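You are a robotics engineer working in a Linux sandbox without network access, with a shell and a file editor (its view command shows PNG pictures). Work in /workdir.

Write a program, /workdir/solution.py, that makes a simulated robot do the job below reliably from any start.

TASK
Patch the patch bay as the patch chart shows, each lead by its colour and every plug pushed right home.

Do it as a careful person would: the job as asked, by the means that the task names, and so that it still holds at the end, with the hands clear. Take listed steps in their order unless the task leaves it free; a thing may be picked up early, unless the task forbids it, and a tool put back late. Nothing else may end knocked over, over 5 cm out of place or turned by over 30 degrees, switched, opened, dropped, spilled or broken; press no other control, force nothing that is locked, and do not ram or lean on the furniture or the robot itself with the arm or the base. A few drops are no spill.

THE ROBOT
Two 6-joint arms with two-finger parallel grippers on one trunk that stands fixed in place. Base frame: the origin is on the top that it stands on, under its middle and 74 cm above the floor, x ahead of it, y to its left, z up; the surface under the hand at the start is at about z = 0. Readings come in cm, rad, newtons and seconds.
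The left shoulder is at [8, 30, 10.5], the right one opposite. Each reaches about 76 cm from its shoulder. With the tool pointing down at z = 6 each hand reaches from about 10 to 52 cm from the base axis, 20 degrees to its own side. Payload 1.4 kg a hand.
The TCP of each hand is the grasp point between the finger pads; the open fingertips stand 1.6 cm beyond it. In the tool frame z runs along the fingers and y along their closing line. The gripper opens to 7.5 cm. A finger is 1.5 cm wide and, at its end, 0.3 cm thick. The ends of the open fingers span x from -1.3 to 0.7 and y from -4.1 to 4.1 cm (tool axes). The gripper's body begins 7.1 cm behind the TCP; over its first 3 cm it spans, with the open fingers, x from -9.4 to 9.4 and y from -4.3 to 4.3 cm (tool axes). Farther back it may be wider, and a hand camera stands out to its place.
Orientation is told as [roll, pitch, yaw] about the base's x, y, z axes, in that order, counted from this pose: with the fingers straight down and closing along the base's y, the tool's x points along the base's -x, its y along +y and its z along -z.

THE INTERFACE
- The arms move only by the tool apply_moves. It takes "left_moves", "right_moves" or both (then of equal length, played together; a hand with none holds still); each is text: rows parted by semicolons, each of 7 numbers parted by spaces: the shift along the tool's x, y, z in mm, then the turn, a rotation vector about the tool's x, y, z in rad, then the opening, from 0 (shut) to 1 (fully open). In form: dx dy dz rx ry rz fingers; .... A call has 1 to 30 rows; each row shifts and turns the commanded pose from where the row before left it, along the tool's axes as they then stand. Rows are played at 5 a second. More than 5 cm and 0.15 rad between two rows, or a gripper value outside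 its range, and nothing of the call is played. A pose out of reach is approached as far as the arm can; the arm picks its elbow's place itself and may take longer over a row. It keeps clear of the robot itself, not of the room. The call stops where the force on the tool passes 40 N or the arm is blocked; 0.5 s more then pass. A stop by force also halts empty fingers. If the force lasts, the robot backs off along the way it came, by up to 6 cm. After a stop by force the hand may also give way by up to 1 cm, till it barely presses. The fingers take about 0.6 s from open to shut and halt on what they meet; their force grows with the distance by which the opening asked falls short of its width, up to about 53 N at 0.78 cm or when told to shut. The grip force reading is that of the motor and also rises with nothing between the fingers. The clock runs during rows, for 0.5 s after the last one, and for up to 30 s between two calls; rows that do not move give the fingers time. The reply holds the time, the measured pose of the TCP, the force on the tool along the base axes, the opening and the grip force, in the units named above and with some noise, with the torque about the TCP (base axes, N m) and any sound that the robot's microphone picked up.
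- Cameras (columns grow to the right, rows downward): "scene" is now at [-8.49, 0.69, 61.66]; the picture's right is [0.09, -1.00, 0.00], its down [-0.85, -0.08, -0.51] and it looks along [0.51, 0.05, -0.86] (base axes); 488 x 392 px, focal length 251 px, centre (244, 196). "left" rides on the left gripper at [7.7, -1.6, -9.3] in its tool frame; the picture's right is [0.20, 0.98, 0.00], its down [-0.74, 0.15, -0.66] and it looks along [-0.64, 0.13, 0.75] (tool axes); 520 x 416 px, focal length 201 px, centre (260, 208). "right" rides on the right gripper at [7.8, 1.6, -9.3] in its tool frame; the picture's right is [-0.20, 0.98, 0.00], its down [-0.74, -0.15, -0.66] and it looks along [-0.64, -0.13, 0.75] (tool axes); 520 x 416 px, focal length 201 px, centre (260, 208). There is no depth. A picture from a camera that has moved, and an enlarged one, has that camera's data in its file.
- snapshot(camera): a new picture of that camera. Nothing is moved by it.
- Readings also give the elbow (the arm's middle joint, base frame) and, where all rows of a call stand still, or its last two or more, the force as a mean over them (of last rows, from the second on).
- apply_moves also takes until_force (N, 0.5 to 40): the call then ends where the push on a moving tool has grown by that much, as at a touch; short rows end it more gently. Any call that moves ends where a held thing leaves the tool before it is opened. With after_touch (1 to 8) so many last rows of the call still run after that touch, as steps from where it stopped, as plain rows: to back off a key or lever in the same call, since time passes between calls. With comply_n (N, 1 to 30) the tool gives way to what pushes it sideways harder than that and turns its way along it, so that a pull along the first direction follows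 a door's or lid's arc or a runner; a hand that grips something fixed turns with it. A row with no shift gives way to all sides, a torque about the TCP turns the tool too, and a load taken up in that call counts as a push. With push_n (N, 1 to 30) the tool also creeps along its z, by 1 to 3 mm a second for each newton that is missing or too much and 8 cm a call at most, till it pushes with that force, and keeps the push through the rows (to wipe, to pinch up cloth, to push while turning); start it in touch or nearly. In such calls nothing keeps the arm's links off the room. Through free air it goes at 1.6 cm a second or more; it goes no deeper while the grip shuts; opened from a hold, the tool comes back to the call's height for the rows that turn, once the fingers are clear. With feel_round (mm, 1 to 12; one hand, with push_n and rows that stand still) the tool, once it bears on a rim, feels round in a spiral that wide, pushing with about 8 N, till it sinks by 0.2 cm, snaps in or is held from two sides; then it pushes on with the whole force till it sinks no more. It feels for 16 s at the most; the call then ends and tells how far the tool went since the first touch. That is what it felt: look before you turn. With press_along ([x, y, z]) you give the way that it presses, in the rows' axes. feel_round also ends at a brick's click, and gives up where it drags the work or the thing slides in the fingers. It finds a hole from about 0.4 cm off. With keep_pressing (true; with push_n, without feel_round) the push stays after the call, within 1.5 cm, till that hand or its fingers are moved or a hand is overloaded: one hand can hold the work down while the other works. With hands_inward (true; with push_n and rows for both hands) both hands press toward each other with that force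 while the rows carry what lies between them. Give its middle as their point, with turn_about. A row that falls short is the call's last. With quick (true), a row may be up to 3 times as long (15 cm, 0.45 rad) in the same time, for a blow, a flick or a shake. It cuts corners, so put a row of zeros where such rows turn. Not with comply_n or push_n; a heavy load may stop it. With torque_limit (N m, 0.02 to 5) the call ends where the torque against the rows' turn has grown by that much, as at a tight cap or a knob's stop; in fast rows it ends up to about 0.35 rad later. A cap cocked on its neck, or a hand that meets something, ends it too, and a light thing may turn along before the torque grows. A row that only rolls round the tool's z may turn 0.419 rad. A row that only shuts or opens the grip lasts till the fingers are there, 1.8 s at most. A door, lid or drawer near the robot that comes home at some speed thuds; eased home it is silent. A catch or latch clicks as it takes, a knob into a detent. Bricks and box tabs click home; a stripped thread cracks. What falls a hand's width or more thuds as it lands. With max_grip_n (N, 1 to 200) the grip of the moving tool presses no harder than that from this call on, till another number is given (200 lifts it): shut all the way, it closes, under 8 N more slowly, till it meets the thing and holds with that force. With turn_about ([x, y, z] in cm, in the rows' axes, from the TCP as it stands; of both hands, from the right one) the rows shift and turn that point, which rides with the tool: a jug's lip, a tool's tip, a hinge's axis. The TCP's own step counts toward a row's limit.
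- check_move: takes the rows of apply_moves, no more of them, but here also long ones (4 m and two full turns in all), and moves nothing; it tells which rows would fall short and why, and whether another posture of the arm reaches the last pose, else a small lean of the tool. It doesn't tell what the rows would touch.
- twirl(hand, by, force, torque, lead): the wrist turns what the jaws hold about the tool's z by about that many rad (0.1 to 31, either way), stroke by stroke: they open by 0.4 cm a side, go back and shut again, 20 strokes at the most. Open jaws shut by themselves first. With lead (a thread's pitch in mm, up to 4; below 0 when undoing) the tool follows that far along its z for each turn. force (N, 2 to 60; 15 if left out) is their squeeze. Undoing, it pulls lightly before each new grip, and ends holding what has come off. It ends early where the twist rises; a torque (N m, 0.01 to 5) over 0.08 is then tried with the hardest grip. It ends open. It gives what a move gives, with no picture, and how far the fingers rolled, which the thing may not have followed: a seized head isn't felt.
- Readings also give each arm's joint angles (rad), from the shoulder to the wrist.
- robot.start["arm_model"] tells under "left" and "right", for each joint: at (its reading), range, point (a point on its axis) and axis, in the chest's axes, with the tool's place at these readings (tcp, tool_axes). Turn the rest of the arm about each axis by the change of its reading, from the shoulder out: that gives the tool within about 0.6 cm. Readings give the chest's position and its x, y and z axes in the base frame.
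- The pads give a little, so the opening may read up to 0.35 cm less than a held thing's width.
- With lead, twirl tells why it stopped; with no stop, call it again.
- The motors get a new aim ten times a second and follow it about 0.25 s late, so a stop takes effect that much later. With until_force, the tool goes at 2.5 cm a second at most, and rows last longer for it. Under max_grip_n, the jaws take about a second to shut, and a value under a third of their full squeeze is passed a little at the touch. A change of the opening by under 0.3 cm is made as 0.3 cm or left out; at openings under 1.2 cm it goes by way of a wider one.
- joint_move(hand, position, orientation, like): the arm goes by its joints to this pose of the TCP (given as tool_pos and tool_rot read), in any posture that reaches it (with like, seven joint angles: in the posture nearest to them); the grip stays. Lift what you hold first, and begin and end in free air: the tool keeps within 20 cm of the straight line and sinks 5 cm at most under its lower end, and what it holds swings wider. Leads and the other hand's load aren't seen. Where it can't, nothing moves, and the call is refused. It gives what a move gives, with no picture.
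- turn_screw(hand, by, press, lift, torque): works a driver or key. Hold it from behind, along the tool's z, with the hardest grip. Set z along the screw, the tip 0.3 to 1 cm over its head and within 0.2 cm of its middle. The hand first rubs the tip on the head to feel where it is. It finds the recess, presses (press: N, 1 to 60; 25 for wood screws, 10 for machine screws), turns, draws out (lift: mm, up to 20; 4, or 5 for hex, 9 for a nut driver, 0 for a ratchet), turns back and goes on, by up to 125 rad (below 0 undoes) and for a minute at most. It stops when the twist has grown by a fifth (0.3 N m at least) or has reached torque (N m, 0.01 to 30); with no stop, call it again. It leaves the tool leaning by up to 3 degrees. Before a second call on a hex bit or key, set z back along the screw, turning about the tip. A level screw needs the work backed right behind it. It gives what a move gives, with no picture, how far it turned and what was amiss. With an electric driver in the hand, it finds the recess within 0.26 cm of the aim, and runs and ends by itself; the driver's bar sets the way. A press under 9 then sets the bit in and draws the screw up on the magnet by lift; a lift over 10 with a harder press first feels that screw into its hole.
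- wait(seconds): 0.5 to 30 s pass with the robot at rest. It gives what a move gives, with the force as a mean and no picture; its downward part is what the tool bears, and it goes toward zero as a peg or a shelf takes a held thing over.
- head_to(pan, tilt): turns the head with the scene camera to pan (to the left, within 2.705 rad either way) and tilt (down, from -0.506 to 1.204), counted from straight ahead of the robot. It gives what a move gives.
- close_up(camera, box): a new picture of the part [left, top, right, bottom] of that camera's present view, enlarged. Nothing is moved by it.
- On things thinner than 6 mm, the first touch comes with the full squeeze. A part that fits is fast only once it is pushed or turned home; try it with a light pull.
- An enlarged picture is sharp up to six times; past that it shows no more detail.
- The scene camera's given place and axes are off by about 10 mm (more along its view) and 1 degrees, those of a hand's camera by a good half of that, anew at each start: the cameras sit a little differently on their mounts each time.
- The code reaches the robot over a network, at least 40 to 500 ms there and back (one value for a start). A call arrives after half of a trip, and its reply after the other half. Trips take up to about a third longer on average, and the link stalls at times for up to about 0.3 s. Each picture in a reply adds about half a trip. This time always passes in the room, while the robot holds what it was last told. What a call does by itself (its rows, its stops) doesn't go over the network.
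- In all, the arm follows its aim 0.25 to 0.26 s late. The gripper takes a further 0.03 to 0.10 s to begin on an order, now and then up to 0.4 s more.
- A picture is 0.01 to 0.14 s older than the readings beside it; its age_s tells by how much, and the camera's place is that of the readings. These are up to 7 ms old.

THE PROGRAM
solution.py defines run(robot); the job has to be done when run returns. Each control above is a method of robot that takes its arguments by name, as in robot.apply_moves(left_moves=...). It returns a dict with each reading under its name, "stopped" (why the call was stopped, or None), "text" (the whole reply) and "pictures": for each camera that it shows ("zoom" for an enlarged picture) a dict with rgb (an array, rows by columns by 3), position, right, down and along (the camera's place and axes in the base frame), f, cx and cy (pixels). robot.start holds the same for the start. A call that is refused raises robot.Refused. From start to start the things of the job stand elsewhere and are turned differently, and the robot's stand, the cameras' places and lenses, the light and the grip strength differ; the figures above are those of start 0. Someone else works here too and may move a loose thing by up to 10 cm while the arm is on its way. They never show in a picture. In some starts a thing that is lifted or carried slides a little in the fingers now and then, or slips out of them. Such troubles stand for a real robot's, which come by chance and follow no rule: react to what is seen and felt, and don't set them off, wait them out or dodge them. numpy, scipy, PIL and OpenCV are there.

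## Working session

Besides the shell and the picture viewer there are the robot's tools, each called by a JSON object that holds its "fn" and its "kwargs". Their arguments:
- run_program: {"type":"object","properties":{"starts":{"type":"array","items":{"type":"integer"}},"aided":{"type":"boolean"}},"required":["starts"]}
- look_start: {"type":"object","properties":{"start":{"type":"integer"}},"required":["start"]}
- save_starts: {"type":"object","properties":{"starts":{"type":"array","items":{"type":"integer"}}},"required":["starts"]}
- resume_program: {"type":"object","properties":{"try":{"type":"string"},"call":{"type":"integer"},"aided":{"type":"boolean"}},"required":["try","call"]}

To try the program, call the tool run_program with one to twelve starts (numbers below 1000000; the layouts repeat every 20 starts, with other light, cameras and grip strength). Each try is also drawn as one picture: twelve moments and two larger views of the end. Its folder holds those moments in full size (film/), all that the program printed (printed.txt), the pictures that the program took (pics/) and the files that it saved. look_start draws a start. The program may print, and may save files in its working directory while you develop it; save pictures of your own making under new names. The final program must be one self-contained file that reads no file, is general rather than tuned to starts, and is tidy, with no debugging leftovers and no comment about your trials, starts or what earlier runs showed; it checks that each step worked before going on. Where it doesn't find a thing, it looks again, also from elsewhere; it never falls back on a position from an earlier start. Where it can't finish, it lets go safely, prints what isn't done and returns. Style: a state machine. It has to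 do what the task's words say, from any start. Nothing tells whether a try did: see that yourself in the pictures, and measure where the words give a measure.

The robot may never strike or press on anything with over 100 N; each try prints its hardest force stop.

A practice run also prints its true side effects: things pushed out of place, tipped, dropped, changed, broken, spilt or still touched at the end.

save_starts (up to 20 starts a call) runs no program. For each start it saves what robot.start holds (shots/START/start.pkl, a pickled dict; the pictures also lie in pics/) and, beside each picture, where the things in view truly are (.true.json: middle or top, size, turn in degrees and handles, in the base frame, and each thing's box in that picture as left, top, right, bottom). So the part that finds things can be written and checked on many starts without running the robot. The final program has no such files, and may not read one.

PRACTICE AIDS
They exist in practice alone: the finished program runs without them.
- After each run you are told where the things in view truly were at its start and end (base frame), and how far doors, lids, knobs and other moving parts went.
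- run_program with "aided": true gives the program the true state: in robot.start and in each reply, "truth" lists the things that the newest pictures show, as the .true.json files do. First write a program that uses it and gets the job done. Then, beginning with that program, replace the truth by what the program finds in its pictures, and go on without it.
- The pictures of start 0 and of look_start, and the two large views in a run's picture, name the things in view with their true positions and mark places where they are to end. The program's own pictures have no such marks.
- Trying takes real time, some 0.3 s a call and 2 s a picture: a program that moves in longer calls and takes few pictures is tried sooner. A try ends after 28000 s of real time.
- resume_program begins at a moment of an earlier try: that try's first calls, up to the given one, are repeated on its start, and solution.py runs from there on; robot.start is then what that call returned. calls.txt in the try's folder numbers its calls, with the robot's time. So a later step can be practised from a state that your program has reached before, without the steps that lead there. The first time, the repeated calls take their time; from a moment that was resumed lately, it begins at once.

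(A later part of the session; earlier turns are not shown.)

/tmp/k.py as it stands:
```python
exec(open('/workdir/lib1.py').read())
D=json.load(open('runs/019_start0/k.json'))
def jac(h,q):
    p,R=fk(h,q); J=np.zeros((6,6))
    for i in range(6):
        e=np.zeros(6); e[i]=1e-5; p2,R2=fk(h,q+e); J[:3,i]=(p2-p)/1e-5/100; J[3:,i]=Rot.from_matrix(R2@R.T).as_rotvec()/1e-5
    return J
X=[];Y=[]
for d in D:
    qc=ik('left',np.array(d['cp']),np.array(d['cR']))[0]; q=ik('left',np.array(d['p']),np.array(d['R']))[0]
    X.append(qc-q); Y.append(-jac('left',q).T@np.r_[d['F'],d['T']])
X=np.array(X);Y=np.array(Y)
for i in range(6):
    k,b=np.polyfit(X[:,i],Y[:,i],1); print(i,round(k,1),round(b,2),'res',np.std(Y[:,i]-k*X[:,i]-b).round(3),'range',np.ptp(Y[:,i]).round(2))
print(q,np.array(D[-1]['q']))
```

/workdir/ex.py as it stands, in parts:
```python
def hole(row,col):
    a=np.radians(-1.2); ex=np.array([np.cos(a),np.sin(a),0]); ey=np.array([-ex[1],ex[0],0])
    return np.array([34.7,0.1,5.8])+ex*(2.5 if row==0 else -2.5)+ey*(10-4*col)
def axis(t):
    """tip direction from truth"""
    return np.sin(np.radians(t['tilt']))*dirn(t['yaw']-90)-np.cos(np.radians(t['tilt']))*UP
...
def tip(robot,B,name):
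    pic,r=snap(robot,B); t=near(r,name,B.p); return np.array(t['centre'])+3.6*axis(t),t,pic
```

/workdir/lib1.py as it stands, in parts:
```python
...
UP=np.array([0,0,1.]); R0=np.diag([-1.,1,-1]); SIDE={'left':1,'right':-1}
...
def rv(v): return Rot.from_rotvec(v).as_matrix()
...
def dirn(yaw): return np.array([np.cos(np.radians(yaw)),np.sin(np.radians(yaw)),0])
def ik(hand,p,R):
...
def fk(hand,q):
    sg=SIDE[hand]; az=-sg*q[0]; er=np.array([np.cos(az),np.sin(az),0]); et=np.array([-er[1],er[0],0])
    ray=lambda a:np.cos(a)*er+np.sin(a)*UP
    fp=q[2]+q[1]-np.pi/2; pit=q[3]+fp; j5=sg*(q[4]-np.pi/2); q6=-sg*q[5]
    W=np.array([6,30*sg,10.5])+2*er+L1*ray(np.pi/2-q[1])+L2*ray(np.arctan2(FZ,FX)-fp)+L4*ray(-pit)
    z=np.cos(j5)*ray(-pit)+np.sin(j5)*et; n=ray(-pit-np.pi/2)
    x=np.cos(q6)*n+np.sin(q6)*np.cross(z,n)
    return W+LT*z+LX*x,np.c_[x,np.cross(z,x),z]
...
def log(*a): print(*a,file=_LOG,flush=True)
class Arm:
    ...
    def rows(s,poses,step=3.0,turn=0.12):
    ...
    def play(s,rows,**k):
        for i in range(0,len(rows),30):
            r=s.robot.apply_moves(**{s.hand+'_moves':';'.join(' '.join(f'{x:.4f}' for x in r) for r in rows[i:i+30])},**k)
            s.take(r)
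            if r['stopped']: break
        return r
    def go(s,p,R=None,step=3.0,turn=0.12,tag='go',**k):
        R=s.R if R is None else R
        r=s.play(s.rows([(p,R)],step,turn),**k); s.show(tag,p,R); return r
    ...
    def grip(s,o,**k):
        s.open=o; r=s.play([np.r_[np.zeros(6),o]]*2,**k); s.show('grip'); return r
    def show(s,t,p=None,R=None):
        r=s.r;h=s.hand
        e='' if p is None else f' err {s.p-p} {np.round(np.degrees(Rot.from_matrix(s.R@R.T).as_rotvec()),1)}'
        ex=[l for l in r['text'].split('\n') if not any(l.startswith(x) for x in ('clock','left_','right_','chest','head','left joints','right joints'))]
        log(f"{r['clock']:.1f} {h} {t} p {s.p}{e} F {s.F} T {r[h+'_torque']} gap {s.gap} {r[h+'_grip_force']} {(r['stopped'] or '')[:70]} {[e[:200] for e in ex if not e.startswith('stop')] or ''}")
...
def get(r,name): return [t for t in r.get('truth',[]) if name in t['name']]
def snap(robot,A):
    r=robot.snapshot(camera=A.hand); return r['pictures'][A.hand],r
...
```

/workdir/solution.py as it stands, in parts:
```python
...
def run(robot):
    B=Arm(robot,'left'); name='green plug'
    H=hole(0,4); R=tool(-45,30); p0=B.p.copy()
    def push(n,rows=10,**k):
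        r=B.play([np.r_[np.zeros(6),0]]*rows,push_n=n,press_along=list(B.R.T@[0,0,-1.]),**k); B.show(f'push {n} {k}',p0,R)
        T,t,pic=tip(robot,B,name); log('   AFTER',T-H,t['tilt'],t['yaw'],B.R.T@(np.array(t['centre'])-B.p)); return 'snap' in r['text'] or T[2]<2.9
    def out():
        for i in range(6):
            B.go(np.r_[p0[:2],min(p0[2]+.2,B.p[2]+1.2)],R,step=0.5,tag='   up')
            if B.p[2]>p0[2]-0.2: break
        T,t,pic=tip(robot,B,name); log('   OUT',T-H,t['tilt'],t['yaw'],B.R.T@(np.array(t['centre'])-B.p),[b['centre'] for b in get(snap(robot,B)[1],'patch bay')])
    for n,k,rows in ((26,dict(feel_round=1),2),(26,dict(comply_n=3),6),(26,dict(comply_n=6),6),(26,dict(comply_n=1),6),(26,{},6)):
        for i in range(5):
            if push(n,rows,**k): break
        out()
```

```bash
cd /workdir; cat >> /tmp/k.py <<'EOF'
for x,y,d in zip(X,Y,D): print(np.round(x[1:5],3).tolist(),np.round(y[1:5],2).tolist(),np.round(d['q'],3)[[1,3,4]].tolist())
EOF
python /tmp/k.py | tail -40
```

```text
[0.87 0.44 1.43 0.71 1.59 0.04] [0.87 0.44 0.   1.43 0.72 1.59 0.04]
[0.0, 0.0, 0.0, 0.0] [-0.2, -0.16, -0.11, -0.07] [0.476, 1.361, 0.785]
[-0.002, 0.015, -0.015, -0.0] [0.08, -0.96, -0.94, -0.09] [0.478, 1.358, 0.789]
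[-0.001, 0.025, -0.026, -0.0] [1.11, 0.68, -0.0, -0.06] [0.478, 1.358, 0.789]
[-0.001, 0.036, -0.037, -0.0] [2.24, 2.18, 0.81, -0.05] [0.478, 1.36, 0.787]
[-0.001, 0.047, -0.048, -0.001] [3.16, 3.18, 1.3, -0.15] [0.478, 1.36, 0.787]
[0.002, 0.038, -0.029, 0.0] [2.71, 3.34, 1.66, -0.01] [0.464, 1.386, 0.763]
[0.001, 0.037, -0.017, -0.0] [2.63, 3.47, 1.86, -0.08] [0.452, 1.405, 0.745]
[-0.001, 0.037, -0.006, 0.001] [2.4, 3.2, 1.71, -0.03] [0.443, 1.424, 0.728]
[0.013, 0.016, -0.002, -0.001] [0.11, -1.6, -1.58, -0.06] [0.443, 1.422, 0.728]
[0.018, 0.013, -0.013, -0.001] [0.32, -1.87, -1.95, 0.01] [0.456, 1.401, 0.749]
[0.017, 0.013, -0.01, -0.001] [0.27, -1.64, -1.71, -0.1] [0.476, 1.367, 0.78]
[0.012, 0.021, -0.014, -0.002] [0.38, -1.64, -1.78, -0.01] [0.501, 1.321, 0.822]
[0.017, 0.01, -0.001, -0.004] [-0.0, -1.74, -1.72, -0.12] [0.513, 1.299, 0.843]
[0.0, 0.041, -0.033, -0.002] [2.82, 3.6, 1.9, 0.01] [0.503, 1.319, 0.824]
[0.001, 0.041, -0.039, -0.001] [2.53, 2.86, 1.3, -0.02] [0.475, 1.372, 0.775]
[-0.0, 0.044, -0.048, 0.0] [2.87, 3.33, 1.52, -0.02] [0.449, 1.417, 0.731]
[0.001, 0.042, -0.045, -0.003] [2.25, 2.15, 0.73, 0.01] [0.447, 1.421, 0.73]
[-0.0, 0.044, -0.046, -0.008] [2.44, 2.56, 1.02, 0.11] [0.447, 1.421, 0.73]
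[-0.0, 0.043, -0.045, -0.005] [2.91, 3.1, 1.29, 0.2] [0.445, 1.422, 0.726]
[0.005, 0.035, -0.037, 0.002] [1.92, 1.73, 0.48, 0.08] [0.442, 1.428, 0.721]
[0.006, 0.032, -0.036, 0.004] [2.29, 2.23, 0.77, 0.01] [0.442, 1.428, 0.721]
[0.007, 0.03, -0.034, 0.003] [1.57, 1.21, 0.17, -0.18] [0.442, 1.428, 0.721]
[0.006, 0.032, -0.036, -0.006] [1.39, 0.89, -0.05, -0.25] [0.442, 1.429, 0.721]
[0.009, 0.026, -0.03, 0.002] [1.8, 1.69, 0.48, -0.14] [0.442, 1.429, 0.719]
[0.01, 0.025, -0.029, 0.012] [0.75, 0.11, -0.49, -0.15] [0.442, 1.429, 0.719]
[0.011, 0.024, -0.028, 0.021] [0.4, -0.58, -0.94, -0.09] [0.443, 1.429, 0.717]
[0.008, 0.027, -0.03, -0.016] [1.33, 0.67, -0.24, -0.01] [0.443, 1.429, 0.717]
[0.007, 0.028, -0.03, -0.034] [2.2, 2.12, 0.68, -0.13] [0.443, 1.429, 0.717]
[0.006, 0.031, -0.033, -0.04] [1.68, 0.87, -0.14, -0.19] [0.442, 1.431, 0.716]
[0.006, 0.032, -0.033, -0.025] [1.99, 1.92, 0.66, -0.3] [0.442, 1.431, 0.717]
[0.008, 0.027, -0.028, -0.013] [1.39, 0.66, -0.21, -0.27] [0.442, 1.431, 0.717]
[0.01, 0.024, -0.025, -0.013] [1.5, 1.02, 0.1, -0.24] [0.442, 1.431, 0.719]
[0.007, 0.029, -0.031, -0.031] [1.66, 1.4, 0.38, -0.24] [0.442, 1.431, 0.717]
[0.007, 0.03, -0.032, -0.041] [2.34, 2.25, 0.8, -0.2] [0.442, 1.431, 0.716]
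[0.006, 0.031, -0.033, -0.041] [2.19, 2.05, 0.69, -0.14] [0.442, 1.431, 0.716]
[0.008, 0.028, -0.03, -0.041] [2.51, 2.69, 1.12, -0.17] [0.44, 1.431, 0.716]
[0.007, 0.018, -0.019, -0.041] [1.16, 0.96, 0.22, -0.22] [0.44, 1.431, 0.716]
[0.007, 0.007, -0.008, -0.04] [0.16, -0.48, -0.52, -0.25] [0.44, 1.431, 0.716]
[0.006, -0.003, 0.003, -0.04] [0.17, -1.66, -1.6, -0.15] [0.44, 1.431, 0.717]
```

```bash
cd /workdir; cat >> ex.py <<'EOF'
KP=np.array([80,80,80,10,10,10.])
def loaded(hand,p,R,F):
    """pose to command so that the tool stands at p,R while it pushes with F"""
    q=ik(hand,p,R)[0]; J=np.array([(fk(hand,q+1e-5*e)[0]-fk(hand,q)[0])/1e-3 for e in np.eye(6)])
    return fk(hand,q+J@F/KP)
def shift(B,a,b,n=3,**k):
    p,R=B.p,B.R; B.p,B.R=a; rows=B.rows([b],step=max(np.linalg.norm(b[0]-a[0])/n,.01)); B.p,B.R=p,R
    return B.play(rows,**k)
EOF
cat > t.py <<'EOF'
def run(robot):
    B=Arm(robot,'left'); name='green plug'
    H=hole(0,4); p0,R=B.p.copy(),B.R.copy(); cmd=(p0,R)
    def rep(tag):
        B.show(tag,p0,R); T,t,pic=tip(robot,B,name); log('   AFTER',T-H,t['tilt'],t['yaw'],B.R.T@(np.array(t['centre'])-B.p),[b['centre'] for b in get(snap(robot,B)[1],'patch bay')]); return T
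    def step(f,dz):
        nonlocal cmd
        new=loaded('left',np.r_[p0[:2],B.p[2]+dz],R,-f*UP); r=shift(B,cmd,new); cmd=new
        return r,rep(f'F {f} cmd {new[0]-p0}')
    for f in (6,9,12,15,18,21,24,27,30):
        r,T=step(f,-0.3)
        if 'snap' in r['text']: break
    step(0,0); step(0,0)
    for f in (6,9,12,15,18,21,24,27):
        r,T=step(-f,0.3)
        if T[2]>4.7: break
    step(0,0)
    for f in (12,18,24,27,30):
        r,T=step(f,-0.8)
        if 'snap' in r['text']: break
    step(0,0); step(0,0)
    B.grip(0.33); rep('open')
EOF
cat lib1.py ex.py t.py > solution.py
```

```text
(no output)
```

{"fn": "resume_program", "kwargs": {"try": "016_start0", "call": 141, "aided": true}}

```text
start 0: the program crashed; ended at 134 s after 60 calls; force stops 0; side effects: pb green a is still touched; pb green lead is still touched; picture: runs/021_start0/film.png
truly, at the start (base frame, cm): red lead middle [45.4, 23.0, 0.3]; red plug middle [35.0, 24.9, 0.7], turned -80.0 degrees; red plug middle [35.7, 20.6, 0.7], turned -80.0 degrees; blue lead middle [33.9, 16.0, 0.3]; blue plug middle [24.6, 23.0, 0.7], turned -116.0 degrees; blue plug middle [22.7, 19.1, 0.7], turned -116.0 degrees; yellow lead middle [27.5, -20.2, 0.3]; yellow plug middle [16.5, -16.4, 0.7], turned -98.0 degrees; yellow plug middle [15.9, -20.7, 0.7], turned -98.0 degrees; green lead middle [40.2, -30.8, 0.3]; green plug middle [29.1, -27.3, 0.7], turned -97.0 degrees; green plug middle [28.6, -31.6, 0.7], turned -97.0 degrees; white lead middle [43.0, 34.5, 0.3]; white plug middle [33.2, 40.7, 0.7], turned -111.0 degrees; white plug middle [31.6, 36.6, 0.7], turned -111.0 degrees; tailpiece middle [43.1, -39.0, 0.7], turned -90.0 degrees
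truly, at the end (base frame, cm): red lead middle [45.4, 23.0, 0.3]; red plug middle [35.0, 24.9, 0.7], turned -80.0 degrees; red plug middle [35.7, 20.6, 0.7], turned -80.0 degrees; blue lead middle [33.9, 16.0, 0.3]; blue plug middle [24.6, 23.0, 0.7], turned -116.0 degrees; blue plug middle [22.7, 19.1, 0.7], turned -116.0 degrees; yellow lead middle [27.5, -20.2, 0.3]; yellow plug middle [16.5, -16.4, 0.7], turned -98.0 degrees; yellow plug middle [15.9, -20.7, 0.7], turned -98.0 degrees; green lead middle [42.5, -11.9, 19.8]; green plug middle [38.3, -8.1, 22.3], turned 13.0 degrees; green plug middle [40.1, -15.3, 3.3], turned -17.0 degrees; white lead middle [43.0, 34.5, 0.3]; white plug middle [33.2, 40.7, 0.7], turned -111.0 degrees; white plug middle [31.6, 36.6, 0.7], turned -111.0 degrees; patch bay middle [34.7, 0.1, 3.0], turned -91.0 degrees
Traceback (most recent call last):
  File "solution.py", line 144, in run
    step(0,0); step(0,0)
               ~~~~^^^^^
  File "solution.py", line 131, in step
    new=loaded('left',np.r_[p0[:2],B.p[2]+dz],R,-f*UP); r=shift(B,cmd,new); cmd=new
  File "solution.py", line 119, in loaded
    q=ik(hand,p,R)[0]; J=np.array([(fk(hand,q+1e-5*e)[0]-fk(hand,q)[0])/1e-3 for e in np.eye(6)])
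                                            ~^~~~~~~
TypeError: unsupported operand type(s) for +: 'NoneType' and 'float'
```

```bash
cd /workdir; d=$(ls -d runs/021*); cat $d/log.txt | cut -c1-330 | sed 's/ p \[[^]]*\]//; s/ gap .*53\.[0-9]//'
```

```text
101.6 left F 6 cmd [-1.2   1.38 -2.95] err [ 0.05  0.07 -0.12] [0.1 0.3 0.2] F [-3.2  3.4  4.2] T [-0.01, -0.09, 0.07]  
   AFTER [-0.14 -0.23 -0.9 ] 3 11.0 [0.72 0.2  1.44] [[34.7, 0.1, 3.0]]
103.2 left F 9 cmd [-1.85  2.13 -4.29] err [-0.1   0.01 -0.33] [0.4 0.4 0. ] F [-1.5  1.8  7.6] T [0.03, 0.01, -0.06]  
   AFTER [-0.14 -0.23 -1.  ] 3 11.0 [0.61 0.35 1.38] [[34.7, 0.1, 3.0]]
104.9 left F 12 cmd [-2.53  2.92 -5.66] err [-0.19  0.03 -0.5 ] [0.5 0.3 0.1] F [-2.7  3.5  9.8] T [-0.01, 0.08, -0.09] gap 1.26 52.9  
   AFTER [-0.14 -0.23 -1.2 ] 3 11.0 [0.56 0.4  1.44] [[34.7, 0.1, 3.0]]
106.5 left F 15 cmd [-3.24  3.75 -6.92] err [-0.17  0.09 -0.59] [0.4 0.4 0. ] F [ 1.6 -1.5 16.2] T [0.11, 0.15, -0.04]  
   AFTER [-0.14 -0.13 -1.2 ] 3 11.0 [0.55 0.41 1.34] [[34.7, 0.1, 3.0]]
108.2 left F 18 cmd [-3.97  4.59 -8.04] err [-0.3   0.16 -0.77] [ 0.8  0.6 -0. ] F [ 0.5 -0.3 19.2] T [0.14, 0.13, -0.06]  
   AFTER [-0.14 -0.13 -1.2 ] 3 11.0 [0.33 0.45 1.26] [[34.7, 0.1, 3.0]]
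109.8 left F 21 cmd [-4.72  5.47 -9.17] err [-0.32  0.34 -1.  ] [0.9 0.9 0. ] F [ 0.8 -0.4 21.6] T [0.1, 0.11, -0.02] gap 1.26 52.9  
   AFTER [-0.14 -0.13 -1.2 ] 3 11.0 [0.09 0.34 1.13] [[34.7, 0.1, 3.0]]
111.4 left F 24 cmd [ -5.51   6.39 -10.27] err [-0.44  0.33 -1.48] [1.4 1.1 0. ] F [-0.1  0.8 23.4] T [0.11, 0.17, -0.04]  
   AFTER [-0.14 -0.13 -1.3 ] 3 11.0 [-0.17  0.43  0.83] [[34.7, 0.1, 3.0]]
113.1 left F 27 cmd [ -6.35   7.37 -11.54] err [-0.41  0.37 -1.71] [ 1.2  1.  -0. ] F [-1.   1.9 26.3] T [0.11, 0.21, 0.03]  
   AFTER [-0.14 -0.13 -1.3 ] 3 11.0 [-0.28  0.39  0.63] [[34.7, 0.1, 3.0]]
114.7 left F 30 cmd [ -7.18   8.33 -12.49] err [-0.4   0.32 -2.23] [1.4 1.1 0. ] F [ 1.4 -0.7 30.1] T [0.05, 0.22, -0.05] gap 1.26 52.2  
   AFTER [-0.05 -0.17 -1.8 ] 2 11.0 [-0.38  0.41  0.66] [[34.7, 0.1, 3.0]]
116.8 left F 0 cmd [ 0.    0.   -2.23] err [ 0.06 -0.1  -0.97] [-0.5 -0.3  0.5] F [ 0.5 -1.4  7. ] T [0.03, 0.36, 0.0]  
   AFTER [-0.05 -0.17 -1.8 ] 2 12.0 [0.82 0.39 1.44] [[34.7, 0.1, 3.0]]
118.4 left F 0 cmd [ 0.   -0.   -0.97] err [ 0.1  -0.07 -0.92] [-0.4 -0.2  0.5] F [-5.6  7.2  0.2] T [-0.17, 0.15, 0.04]  
   AFTER [-0.05 -0.17 -1.8 ] 2 12.0 [0.85 0.34 1.49] [[34.7, 0.1, 3.0]]
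120.0 left F -6 cmd [ 1.09 -1.25  2.27] err [ 0.16 -0.12 -0.32] [-0.3  0.1  0.6] F [-5.8  7.3 -3.5] T [-0.17, 0.03, 0.01]  
   AFTER [-0.05 -0.17 -1.3 ] 2 11.0 [0.95 0.34 1.54] [[34.7, 0.1, 3.0]]
121.7 left F -9 cmd [ 1.54 -1.77  4.4 ] err [ 1.11 -1.21  2.46] [-3.9 -2.9  0.5] F [0.1 0.  0. ] T [0.06, 0.09, -0.01]  
   AFTER [ 0.97 -1.6   1.41] 4 11.0 [0.97 0.24 1.62] [[34.7, 0.1, 3.0]]
123.3 left F 0 cmd [ 0.   -0.    2.46] err [0.02 0.1  2.46] [0.3 0.6 0.3] F [-7.1  9.  -0.1] T [-0.07, -0.13, 0.02] gap 1.26 52.6  
   AFTER [-0.25 -0.07  1.6 ] 2 11.0 [0.84 0.21 1.47] [[34.7, 0.1, 3.0]]
125.0 left F 12 cmd [-2.36  2.72 -3.39] err [-0.78  0.8   0.62] [3.2 2.7 0.2] F [ 1.2  0.  11.3] T [-0.01, 0.05, 0.01] gap 1.26 52.9  
   AFTER [-0.81  0.54  0.01] 5 11.0 [0.58 0.41 1.33] [[34.7, 0.1, 3.0]]
126.8 left F 18 cmd [-3.89  4.5  -7.34] err [-1.03  0.98  0.24] [2.4 2.  0. ] F [ 1.1 -0.1 22.6] T [0.26, 0.15, -0.06] gap 1.26 52.6  
   AFTER [-0.93  0.7  -0.09] 4 11.0 [0.34 0.46 1.14] [[34.7, 0.1, 3.0]]
128.5 left F 24 cmd [-5.4   6.26 -9.56] err [-1.13  1.19 -0.37] [ 2.9  2.4 -0. ] F [ 1.8 -1.1 28.7] T [0.17, 0.08, 0.03]  
   AFTER [-0.94  0.77 -0.1 ] 3 11.0 [-0.14  0.39  0.69] [[34.7, 0.1, 3.0]]
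130.2 left F 27 cmd [ -6.26   7.25 -10.96] err [-1.23  1.15 -0.48] [ 2.9  2.3 -0.1] F [-0.4 -0.1 33.7] T [0.16, 0.11, -0.05] gap 1.26 52.9  
   AFTER [-0.94  0.77 -0.1 ] 3 11.0 [-0.22  0.49  0.62] [[34.7, 0.1, 3.0]]
132.0 left F 30 cmd [ -7.05   8.18 -11.8 ] err [-0.74  0.95  0.75] [1.1 0.8 0.3] F [-0.1  0.3  3.6] T [0.11, 0.03, 0.04] stopped in row 3 (left hand): the arm was blocked; the commanded pose  
   AFTER [-0.94  0.77  0.  ] 3 11.0 [0.77 0.27 1.38] [[34.7, 0.1, 3.0]]
134.0 left F 0 cmd [ 0.   -0.    0.75] err [ 1.25 -1.55 13.84] [-18.7 -15.5   0.4] F [-2.2  4.7 -6. ] T [-0.04, 0.08, -0.04] gap 1.26 52.8  
   AFTER [ 1.54 -3.52 13.19] 23 13.0 [1.1  0.07 1.49] [[34.7, 0.1, 3.0]]
```

```bash
cd /workdir; cat >> ex.py <<'EOF'
def chain(B,cmd,poses,**k):
    p,R=B.p,B.R; B.p,B.R=cmd; rows=B.rows(poses,step=4.5,turn=.14); B.p,B.R=p,R
    r=B.play(rows,**k); return r,((B.p,B.R) if r['stopped'] else poses[-1])
EOF
cat > t.py <<'EOF'
def run(robot):
    B=Arm(robot,'left'); name='green plug'
    H=hole(0,4)+[-.1,-.13,0]; cmd=(B.p,B.R)
    def rep(tag):
        T,t,pic=tip(robot,B,name); r=B.r; log(f"{r['clock']:.0f}",tag,'F',B.F,'tip',T-H,'tilt',t['tilt'],t['yaw']-90,'snap' if 'snap' in r['text'] else '',(r['stopped'] or '')[:60]); return T,t
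    def wig(p0,R,f0,f,amp,dz,turns=1,n=8):
        nonlocal cmd
        poses=[]; z=B.p[2]; N=n*turns
        for i in range(1,N+3):
            a=np.radians(amp)*min(1,i/2,(N+2-i)/2); Q=rv(a*dirn(360*i/n)); p=np.r_[p0[:2],z+dz]; c=np.r_[p0[:2],5.2]
            poses.append(loaded('left',c+Q@(p-c),Q@R,-(f0+(f-f0)*min(1,i/3))*UP))
        r,cmd=chain(B,cmd,poses); return r
    def out(p0,R):
        nonlocal cmd
        f0=0
        for f in (8,10,12,14,16,18):
            wig(p0,R,-f0,-f,3,0.3); f0=f; T,t=rep(f'  pull {f}')
            if T[2]>5.8: break
        r,cmd=chain(B,cmd,[(np.r_[p0[:2],12.3],R)])
    def enter(tilt,az):
        nonlocal cmd
        want=np.sin(np.radians(tilt))*dirn(az)-np.cos(np.radians(tilt))*UP
        for k in range(4):
            for i in range(4):
                T,t,pic=tip(robot,B,name); e=H+[0,0,0.6]-T; w=np.cross(axis(t),want)
                if np.abs(e[:2]).max()<0.08 and abs(e[2])<0.3 and np.linalg.norm(w)<0.02: break
                Q=rv(w); B.go(T+e+Q@(B.p-T),Q@B.R)
            p0=B.p; B.go(B.p-1.8*UP,step=0.3,until_force=8); T,t=rep('entered')
            if T[2]<5.4: break
            B.go(p0+0.4*UP,step=0.7)
        cmd=(B.p,B.R); return cmd
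    out(*cmd)
    for tilt,az,amp in ((0,0,0),(3,-79,3),(5,45,4),(5,135,4)):
        log('=====',tilt,az,amp); p0,R=enter(tilt,az); f0=0
        for f in (8,12,16,20,24,24,24):
            r=wig(p0,R,f0,f,amp,-0.4); f0=0 if r['stopped'] else f; rep(f'push {f}')
            if 'snap' in r['text']: break
        r,cmd=chain(B,cmd,[(np.r_[p0[:2],B.p[2]+0.8],R)]); rep('unload')
        out(p0,R)
EOF
cat lib1.py ex.py t.py > solution.py
```

```text
(no output)
```

{"fn": "resume_program", "kwargs": {"try": "016_start0", "call": 141, "aided": true}}

```text
start 0: the program crashed; ended at 152 s after 63 calls; force stops 0; side effects: pb green a is still touched; pb green lead is still touched; picture: runs/022_start0/film.png
truly, at the start (base frame, cm): red lead middle [45.4, 23.0, 0.3]; red plug middle [35.0, 24.9, 0.7], turned -80.0 degrees; red plug middle [35.7, 20.6, 0.7], turned -80.0 degrees; blue lead middle [33.9, 16.0, 0.3]; blue plug middle [24.6, 23.0, 0.7], turned -116.0 degrees; blue plug middle [22.7, 19.1, 0.7], turned -116.0 degrees; yellow lead middle [27.5, -20.2, 0.3]; yellow plug middle [16.5, -16.4, 0.7], turned -98.0 degrees; yellow plug middle [15.9, -20.7, 0.7], turned -98.0 degrees; green lead middle [40.2, -30.8, 0.3]; green plug middle [29.1, -27.3, 0.7], turned -97.0 degrees; green plug middle [28.6, -31.6, 0.7], turned -97.0 degrees; white lead middle [43.0, 34.5, 0.3]; white plug middle [33.2, 40.7, 0.7], turned -111.0 degrees; white plug middle [31.6, 36.6, 0.7], turned -111.0 degrees; tailpiece middle [43.1, -39.0, 0.7], turned -90.0 degrees
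truly, at the end (base frame, cm): red lead middle [45.4, 23.0, 0.3]; blue plug middle [22.7, 19.1, 0.7], turned -116.0 degrees; yellow lead middle [27.5, -20.2, 0.3]; yellow plug middle [16.5, -16.4, 0.7], turned -98.0 degrees; yellow plug middle [15.9, -20.7, 0.7], turned -98.0 degrees; green lead middle [41.0, -12.6, 8.0]; green plug middle [36.6, -5.5, 9.8], turned 9.0 degrees; green plug middle [32.3, -21.6, 1.3], turned -18.0 degrees; white lead middle [43.0, 34.5, 0.3]; white plug middle [33.2, 40.7, 0.7], turned -111.0 degrees; white plug middle [31.6, 36.6, 0.7], turned -111.0 degrees; patch bay middle [34.7, 0.1, 3.0], turned -91.0 degrees; patch chart middle [60.4, 4.1, 13.3], turned -88.0 degrees; guitar bridge middle [30.5, -39.0, 0.7], turned -90.0 degrees; pickup ring middle [30.5, -45.3, 0.5], turned -90.0 degrees; tailpiece middle [43.1, -39.0, 0.7], turned -90.0 degrees
Traceback (most recent call last):
  File "solution.py", line 165, in run
    out(p0,R)
    ~~~^^^^^^
  File "solution.py", line 143, in out
    wig(p0,R,-f0,-f,3,0.3); f0=f; T,t=rep(f'  pull {f}')
    ~~~^^^^^^^^^^^^^^^^^^^
  File "solution.py", line 137, in wig
    poses.append(loaded('left',c+Q@(p-c),Q@R,-(f0+(f-f0)*min(1,i/3))*UP))
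                 ~~~~~~^^^^^^^^^^^^^^^^^^^^^^^^^^^^^^^^^^^^^^^^^^^^^^^^^
  File "solution.py", line 119, in loaded
    q=ik(hand,p,R)[0]; J=np.array([(fk(hand,q+1e-5*e)[0]-fk(hand,q)[0])/1e-3 for e in np.eye(6)])
                                            ~^~~~~~~
TypeError: unsupported operand type(s) for +: 'NoneType' and 'float'
```

```bash
cd /workdir; d=$(ls -d runs/022*); grep -v ' left go ' $d/log.txt | cut -c1-200
```

```text
103   pull 8 F [  7.  -10.5   3.4] tip [ 1.03 -2.47  2.34] tilt 9 -79.0  
===== 0 0 0
110 entered F [ 2.1 -2.1  1.4] tip [ 0.23 -0.87  0.1 ] tilt 19 -80.0  stopped in row 3 (left hand): the force on the tool changed 
117 entered F [-3.1  5.9 -0.5] tip [ 0.03 -0.77  0.3 ] tilt 19 -80.0  stopped in row 4 (left hand): the force on the tool changed 
124 entered F [-5.3  6.9  0. ] tip [ 0.04 -0.73  0.32] tilt 20 -80.0  stopped in row 5 (left hand): the force on the tool changed 
130 entered F [ 0.5 -2.   0.7] tip [-0.05 -0.69  0.24] tilt 21 -80.0  stopped in row 2 (left hand): the force on the tool changed 
134 push 8 F [0.3 0.2 7.6] tip [-0.06 -0.75 -0.04] tilt 22 -81.0  
136 push 12 F [ 1.1 -1.9 12.3] tip [-0.16 -0.75 -0.04] tilt 22 -81.0  
139 push 16 F [-1.8  3.7 13.1] tip [-0.17 -0.69 -0.06] tilt 21 -81.0  
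142 push 20 F [-4.1  6.5 16.8] tip [-0.16 -0.75 -0.04] tilt 22 -81.0  
145 push 24 F [-4.5  4.6 21.3] tip [-0.16 -0.75 -0.04] tilt 22 -81.0  
148 push 24 F [-1.1 -1.4 24. ] tip [-0.16 -0.75 -0.04] tilt 22 -81.0  
151 push 24 F [-0.8 -0.3 23.9] tip [-0.16 -0.75 -0.04] tilt 22 -81.0  
152 unload F [-6.6 10.4 -0.1] tip [-0.16 -0.75  0.46] tilt 22 -81.0  
```

```bash
cd /workdir; ls; echo; cat lib1.py; echo ------; cat ex.py; echo ------; cat t.py
```

```text
ex.py
kin.py
kin2.py
lib0.py
lib1.py
log.txt
mont.py
mt.py
pic.py
pics
runs
shots
solution.py
start0
t.py
v

import numpy as np, time, json
from scipy.spatial.transform import Rotation as Rot
np.set_printoptions(precision=2,suppress=True,linewidth=200)
UP=np.array([0,0,1.]); R0=np.diag([-1.,1,-1]); SIDE={'left':1,'right':-1}
L1,FX,FZ,L4,LT,LX=26.4,24.5,6.0,7.4,16.63,4.395; L2=np.hypot(FX,FZ)
RNG=np.array([[-2.583,3.019],[-1.536,2.059],[0.035,3.054],[-1.536,1.536],[0.035,3.107],[-2.059,2.059]])
def rv(v): return Rot.from_rotvec(v).as_matrix()
def tool(yaw,pitch): return rv([0,0,np.radians(yaw)])@rv([0,-np.radians(pitch),0])@R0
def dirn(yaw): return np.array([np.cos(np.radians(yaw)),np.sin(np.radians(yaw)),0])
def ik(hand,p,R):
    sg=SIDE[hand]; z=R[:,2]; W=p-LT*z-LX*R[:,0]-np.array([6,30*sg,10.5])
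    az=np.arctan2(W[1],W[0]); er=np.array([np.cos(az),np.sin(az),0]); et=np.array([-er[1],er[0],0])
    pit=np.arctan2(-z[2],z@er); j5=np.arcsin(np.clip(z@et,-1,1))
    r=np.hypot(W[0],W[1])-2-L4*np.cos(pit); h=W[2]+L4*np.sin(pit); D=np.hypot(r,h)
    c=(D*D+L1*L1-L2*L2)/(2*D*L1)
    if abs(c)>1: return None,-1
    a1=np.arctan2(h,r)+np.arccos(c); q2=np.pi/2-a1
    fp=np.arctan2(FZ,FX)-np.arctan2(h-L1*np.sin(a1),r-L1*np.cos(a1))
    n=-np.sin(pit)*er-np.cos(pit)*UP
    q6=np.arctan2(R[:,0]@np.cross(z,n),R[:,0]@n)
    q=np.array([-sg*az,q2,fp-q2+np.pi/2,pit-fp,np.pi/2+sg*j5,-sg*q6])
    return q,min((q-RNG[:,0]).min(),(RNG[:,1]-q).min())
def fk(hand,q):
    sg=SIDE[hand]; az=-sg*q[0]; er=np.array([np.cos(az),np.sin(az),0]); et=np.array([-er[1],er[0],0])
    ray=lambda a:np.cos(a)*er+np.sin(a)*UP
    fp=q[2]+q[1]-np.pi/2; pit=q[3]+fp; j5=sg*(q[4]-np.pi/2); q6=-sg*q[5]
    W=np.array([6,30*sg,10.5])+2*er+L1*ray(np.pi/2-q[1])+L2*ray(np.arctan2(FZ,FX)-fp)+L4*ray(-pit)
    z=np.cos(j5)*ray(-pit)+np.sin(j5)*et; n=ray(-pit-np.pi/2)
    x=np.cos(q6)*n+np.sin(q6)*np.cross(z,n)
    return W+LT*z+LX*x,np.c_[x,np.cross(z,x),z]
_LOG=open('log.txt','w')
def log(*a): print(*a,file=_LOG,flush=True)
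class Arm:
    def __init__(s,robot,hand):
        s.robot,s.hand,s.sg=robot,hand,SIDE[hand]; s.take(robot.start); s.open=1.0 if s.gap>2 else 0.
    def take(s,r):
        h=s.hand; s.r=r; s.p=np.array(r[h+'_tool_pos']); s.R=Rot.from_euler('xyz',r[h+'_tool_rot']).as_matrix()@R0
        s.gap=r[h+'_finger_gap']; s.F=np.array(r[h+'_force'])
    def rows(s,poses,step=3.0,turn=0.12):
        out=[]; p,R=s.p,s.R
        for P,Q in poses:
            w=Rot.from_matrix(R.T@Q).as_rotvec(); d=np.array(P)-p
            n=max(1,int(np.ceil(np.linalg.norm(d)/step)),int(np.ceil(np.linalg.norm(w)/turn)))
            for i in range(n):
                out.append(np.r_[R.T@d/n*10,w/n,s.open]); R=R@rv(w/n)
            p=np.array(P)
        return out
    def play(s,rows,**k):
        for i in range(0,len(rows),30):
            r=s.robot.apply_moves(**{s.hand+'_moves':';'.join(' '.join(f'{x:.4f}' for x in r) for r in rows[i:i+30])},**k)
            s.take(r)
            if r['stopped']: break
        return r
    def go(s,p,R=None,step=3.0,turn=0.12,tag='go',**k):
        R=s.R if R is None else R
        r=s.play(s.rows([(p,R)],step,turn),**k); s.show(tag,p,R); return r
    def path(s,poses,step=3.0,turn=0.12,tag='path',**k):
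        r=s.play(s.rows(poses,step,turn),**k); s.show(tag,*poses[-1]); return r
    def swing(s,p,R,lift=0,**k):
        q0,q1=ik(s.hand,s.p,s.R)[0],ik(s.hand,np.array(p,float),R)[0]
        n=int(np.ceil(max(np.abs(q1-q0).max()/0.11,np.linalg.norm(p-s.p)/2.8,1))); poses=[]
        for t in np.linspace(0,1,n+1)[1:]:
            poses.append((s.p+(p-s.p)*t+UP*lift*np.sin(np.pi*t),fk(s.hand,q0+(q1-q0)*t)[1]))
        return s.path(poses,step=4,turn=0.14,tag='swing',**k)
    def grip(s,o,**k):
        s.open=o; r=s.play([np.r_[np.zeros(6),o]]*2,**k); s.show('grip'); return r
    def show(s,t,p=None,R=None):
        r=s.r;h=s.hand
        e='' if p is None else f' err {s.p-p} {np.round(np.degrees(Rot.from_matrix(s.R@R.T).as_rotvec()),1)}'
        ex=[l for l in r['text'].split('\n') if not any(l.startswith(x) for x in ('clock','left_','right_','chest','head','left joints','right joints'))]
        log(f"{r['clock']:.1f} {h} {t} p {s.p}{e} F {s.F} T {r[h+'_torque']} gap {s.gap} {r[h+'_grip_force']} {(r['stopped'] or '')[:70]} {[e[:200] for e in ex if not e.startswith('stop')] or ''}")
def zoom(robot,cam,pic,P,half):
    d=np.array(P)-pic['position']; z=d@pic['along']
    u=pic['cx']+pic['f']*(d@pic['right'])/z; v=pic['cy']+pic['f']*(d@pic['down'])/z
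    h=half*pic['f']/z; H,W=pic['rgb'].shape[:2]
    return robot.close_up(camera=cam,box=[int(max(0,u-h*W/H)),int(max(0,v-h)),int(min(W,u+h*W/H)),int(min(H,v+h))])
def get(r,name): return [t for t in r.get('truth',[]) if name in t['name']]
def snap(robot,A):
    r=robot.snapshot(camera=A.hand); return r['pictures'][A.hand],r
def near(r,name,p): return min(get(r,name),key=lambda t:np.linalg.norm(np.array(t['centre'])-p))
------
def hole(row,col):
    a=np.radians(-1.2); ex=np.array([np.cos(a),np.sin(a),0]); ey=np.array([-ex[1],ex[0],0])
    return np.array([34.7,0.1,5.8])+ex*(2.5 if row==0 else -2.5)+ey*(10-4*col)
def axis(t):
    """tip direction from truth"""
    return np.sin(np.radians(t['tilt']))*dirn(t['yaw']-90)-np.cos(np.radians(t['tilt']))*UP
def park(A): A.swing(np.array([26,26*A.sg,22.]),tool(-15*A.sg,50))
def pinpick(robot,A,c,d,name):
    yaw=np.degrees(np.arctan2(d[1],d[0])); A.open=0.4
    R=tool(yaw+180,0); g=np.array(c)+2.7*d; g[2]=1.6
    A.swing(g+[0,0,8],R); pic,r=snap(robot,A); zoom(robot,A.hand,pic,c,6)
    A.go(g+[0,0,3],R); A.go(g+[0,0,1],R,step=1)
    pic,r=snap(robot,A); zoom(robot,A.hand,pic,c,5)
    A.go(g+[0,0,-1],R,step=0.3,until_force=6); A.grip(0)
    A.go(A.p+[0,0,7],R,step=2)
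def handover(robot,A,B,M,name,bA=75,hB=60,phi=30):
    sc=robot.start['pictures']['scene']; sg=B.sg
    RA=tool(90*sg,bA); A.swing(np.array(M,float),RA); A.go(M,RA)
    r=zoom(robot,'scene',sc,A.p,12); t=near(r,name,A.p); c=np.array(t['centre']); log(t,'plug in A',A.R.T@(c-A.p),axis(t),A.R[:,0])
    pic,r=snap(robot,A); zoom(robot,A.hand,pic,c,5)
    p=A.R[:,0]; h=dirn(-hB*sg); h=h-p*(h@p); h/=np.linalg.norm(h); th=np.radians(phi)
    z=np.cos(th)*p+np.sin(th)*h; x=np.sin(th)*p-np.cos(th)*h; RB=np.c_[x,np.cross(z,x),z]
    gB=c-1.7*p; B.open=0.45
    B.swing(gB-5*h-1*p,RB); B.go(gB-5*h-1*p,RB)
    pic,r=snap(robot,B); zoom(robot,B.hand,pic,c,5)
    B.go(gB-2*h,RB,step=1); B.go(gB,RB,step=0.7); B.go(gB,RB,step=0.7)
    pic,r=snap(robot,B); zoom(robot,B.hand,pic,c,5)
    pic,r=snap(robot,A); zoom(robot,A.hand,pic,c,5)
    zoom(robot,'scene',sc,A.p+[3,0,0],12)
    B.grip(0); A.grip(0.35)
    A.go(A.p-7*A.R[:,2]+1*A.R[:,0]); park(A)
    pic,r=snap(robot,B); zoom(robot,B.hand,pic,c,5)
    t=near(r,name,B.p); log(t,'plug in B',B.R.T@(np.array(t['centre'])-B.p),B.R.T@axis(t))
def tip(robot,B,name):
    pic,r=snap(robot,B); t=near(r,name,B.p); return np.array(t['centre'])+3.6*axis(t),t,pic
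KP=np.array([80,80,80,10,10,10.])
def loaded(hand,p,R,F):
    """pose to command so that the tool stands at p,R while it pushes with F"""
    q=ik(hand,p,R)[0]; J=np.array([(fk(hand,q+1e-5*e)[0]-fk(hand,q)[0])/1e-3 for e in np.eye(6)])
    return fk(hand,q+J@F/KP)
def shift(B,a,b,n=3,**k):
    p,R=B.p,B.R; B.p,B.R=a; rows=B.rows([b],step=max(np.linalg.norm(b[0]-a[0])/n,.01)); B.p,B.R=p,R
    return B.play(rows,**k)
def chain(B,cmd,poses,**k):
    p,R=B.p,B.R; B.p,B.R=cmd; rows=B.rows(poses,step=4.5,turn=.14); B.p,B.R=p,R
    r=B.play(rows,**k); return r,((B.p,B.R) if r['stopped'] else poses[-1])
------
def run(robot):
    B=Arm(robot,'left'); name='green plug'
    H=hole(0,4)+[-.1,-.13,0]; cmd=(B.p,B.R)
    def rep(tag):
        T,t,pic=tip(robot,B,name); r=B.r; log(f"{r['clock']:.0f}",tag,'F',B.F,'tip',T-H,'tilt',t['tilt'],t['yaw']-90,'snap' if 'snap' in r['text'] else '',(r['stopped'] or '')[:60]); return T,t
    def wig(p0,R,f0,f,amp,dz,turns=1,n=8):
        nonlocal cmd
        poses=[]; z=B.p[2]; N=n*turns
        for i in range(1,N+3):
            a=np.radians(amp)*min(1,i/2,(N+2-i)/2); Q=rv(a*dirn(360*i/n)); p=np.r_[p0[:2],z+dz]; c=np.r_[p0[:2],5.2]
            poses.append(loaded('left',c+Q@(p-c),Q@R,-(f0+(f-f0)*min(1,i/3))*UP))
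        r,cmd=chain(B,cmd,poses); return r
    def out(p0,R):
        nonlocal cmd
        f0=0
        for f in (8,10,12,14,16,18):
            wig(p0,R,-f0,-f,3,0.3); f0=f; T,t=rep(f'  pull {f}')
            if T[2]>5.8: break
        r,cmd=chain(B,cmd,[(np.r_[p0[:2],12.3],R)])
    def enter(tilt,az):
        nonlocal cmd
        want=np.sin(np.radians(tilt))*dirn(az)-np.cos(np.radians(tilt))*UP
        for k in range(4):
            for i in range(4):
                T,t,pic=tip(robot,B,name); e=H+[0,0,0.6]-T; w=np.cross(axis(t),want)
                if np.abs(e[:2]).max()<0.08 and abs(e[2])<0.3 and np.linalg.norm(w)<0.02: break
                Q=rv(w); B.go(T+e+Q@(B.p-T),Q@B.R)
            p0=B.p; B.go(B.p-1.8*UP,step=0.3,until_force=8); T,t=rep('entered')
            if T[2]<5.4: break
            B.go(p0+0.4*UP,step=0.7)
        cmd=(B.p,B.R); return cmd
    out(*cmd)
    for tilt,az,amp in ((0,0,0),(3,-79,3),(5,45,4),(5,135,4)):
        log('=====',tilt,az,amp); p0,R=enter(tilt,az); f0=0
        for f in (8,12,16,20,24,24,24):
            r=wig(p0,R,f0,f,amp,-0.4); f0=0 if r['stopped'] else f; rep(f'push {f}')
            if 'snap' in r['text']: break
        r,cmd=chain(B,cmd,[(np.r_[p0[:2],B.p[2]+0.8],R)]); rep('unload')
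        out(p0,R)
```

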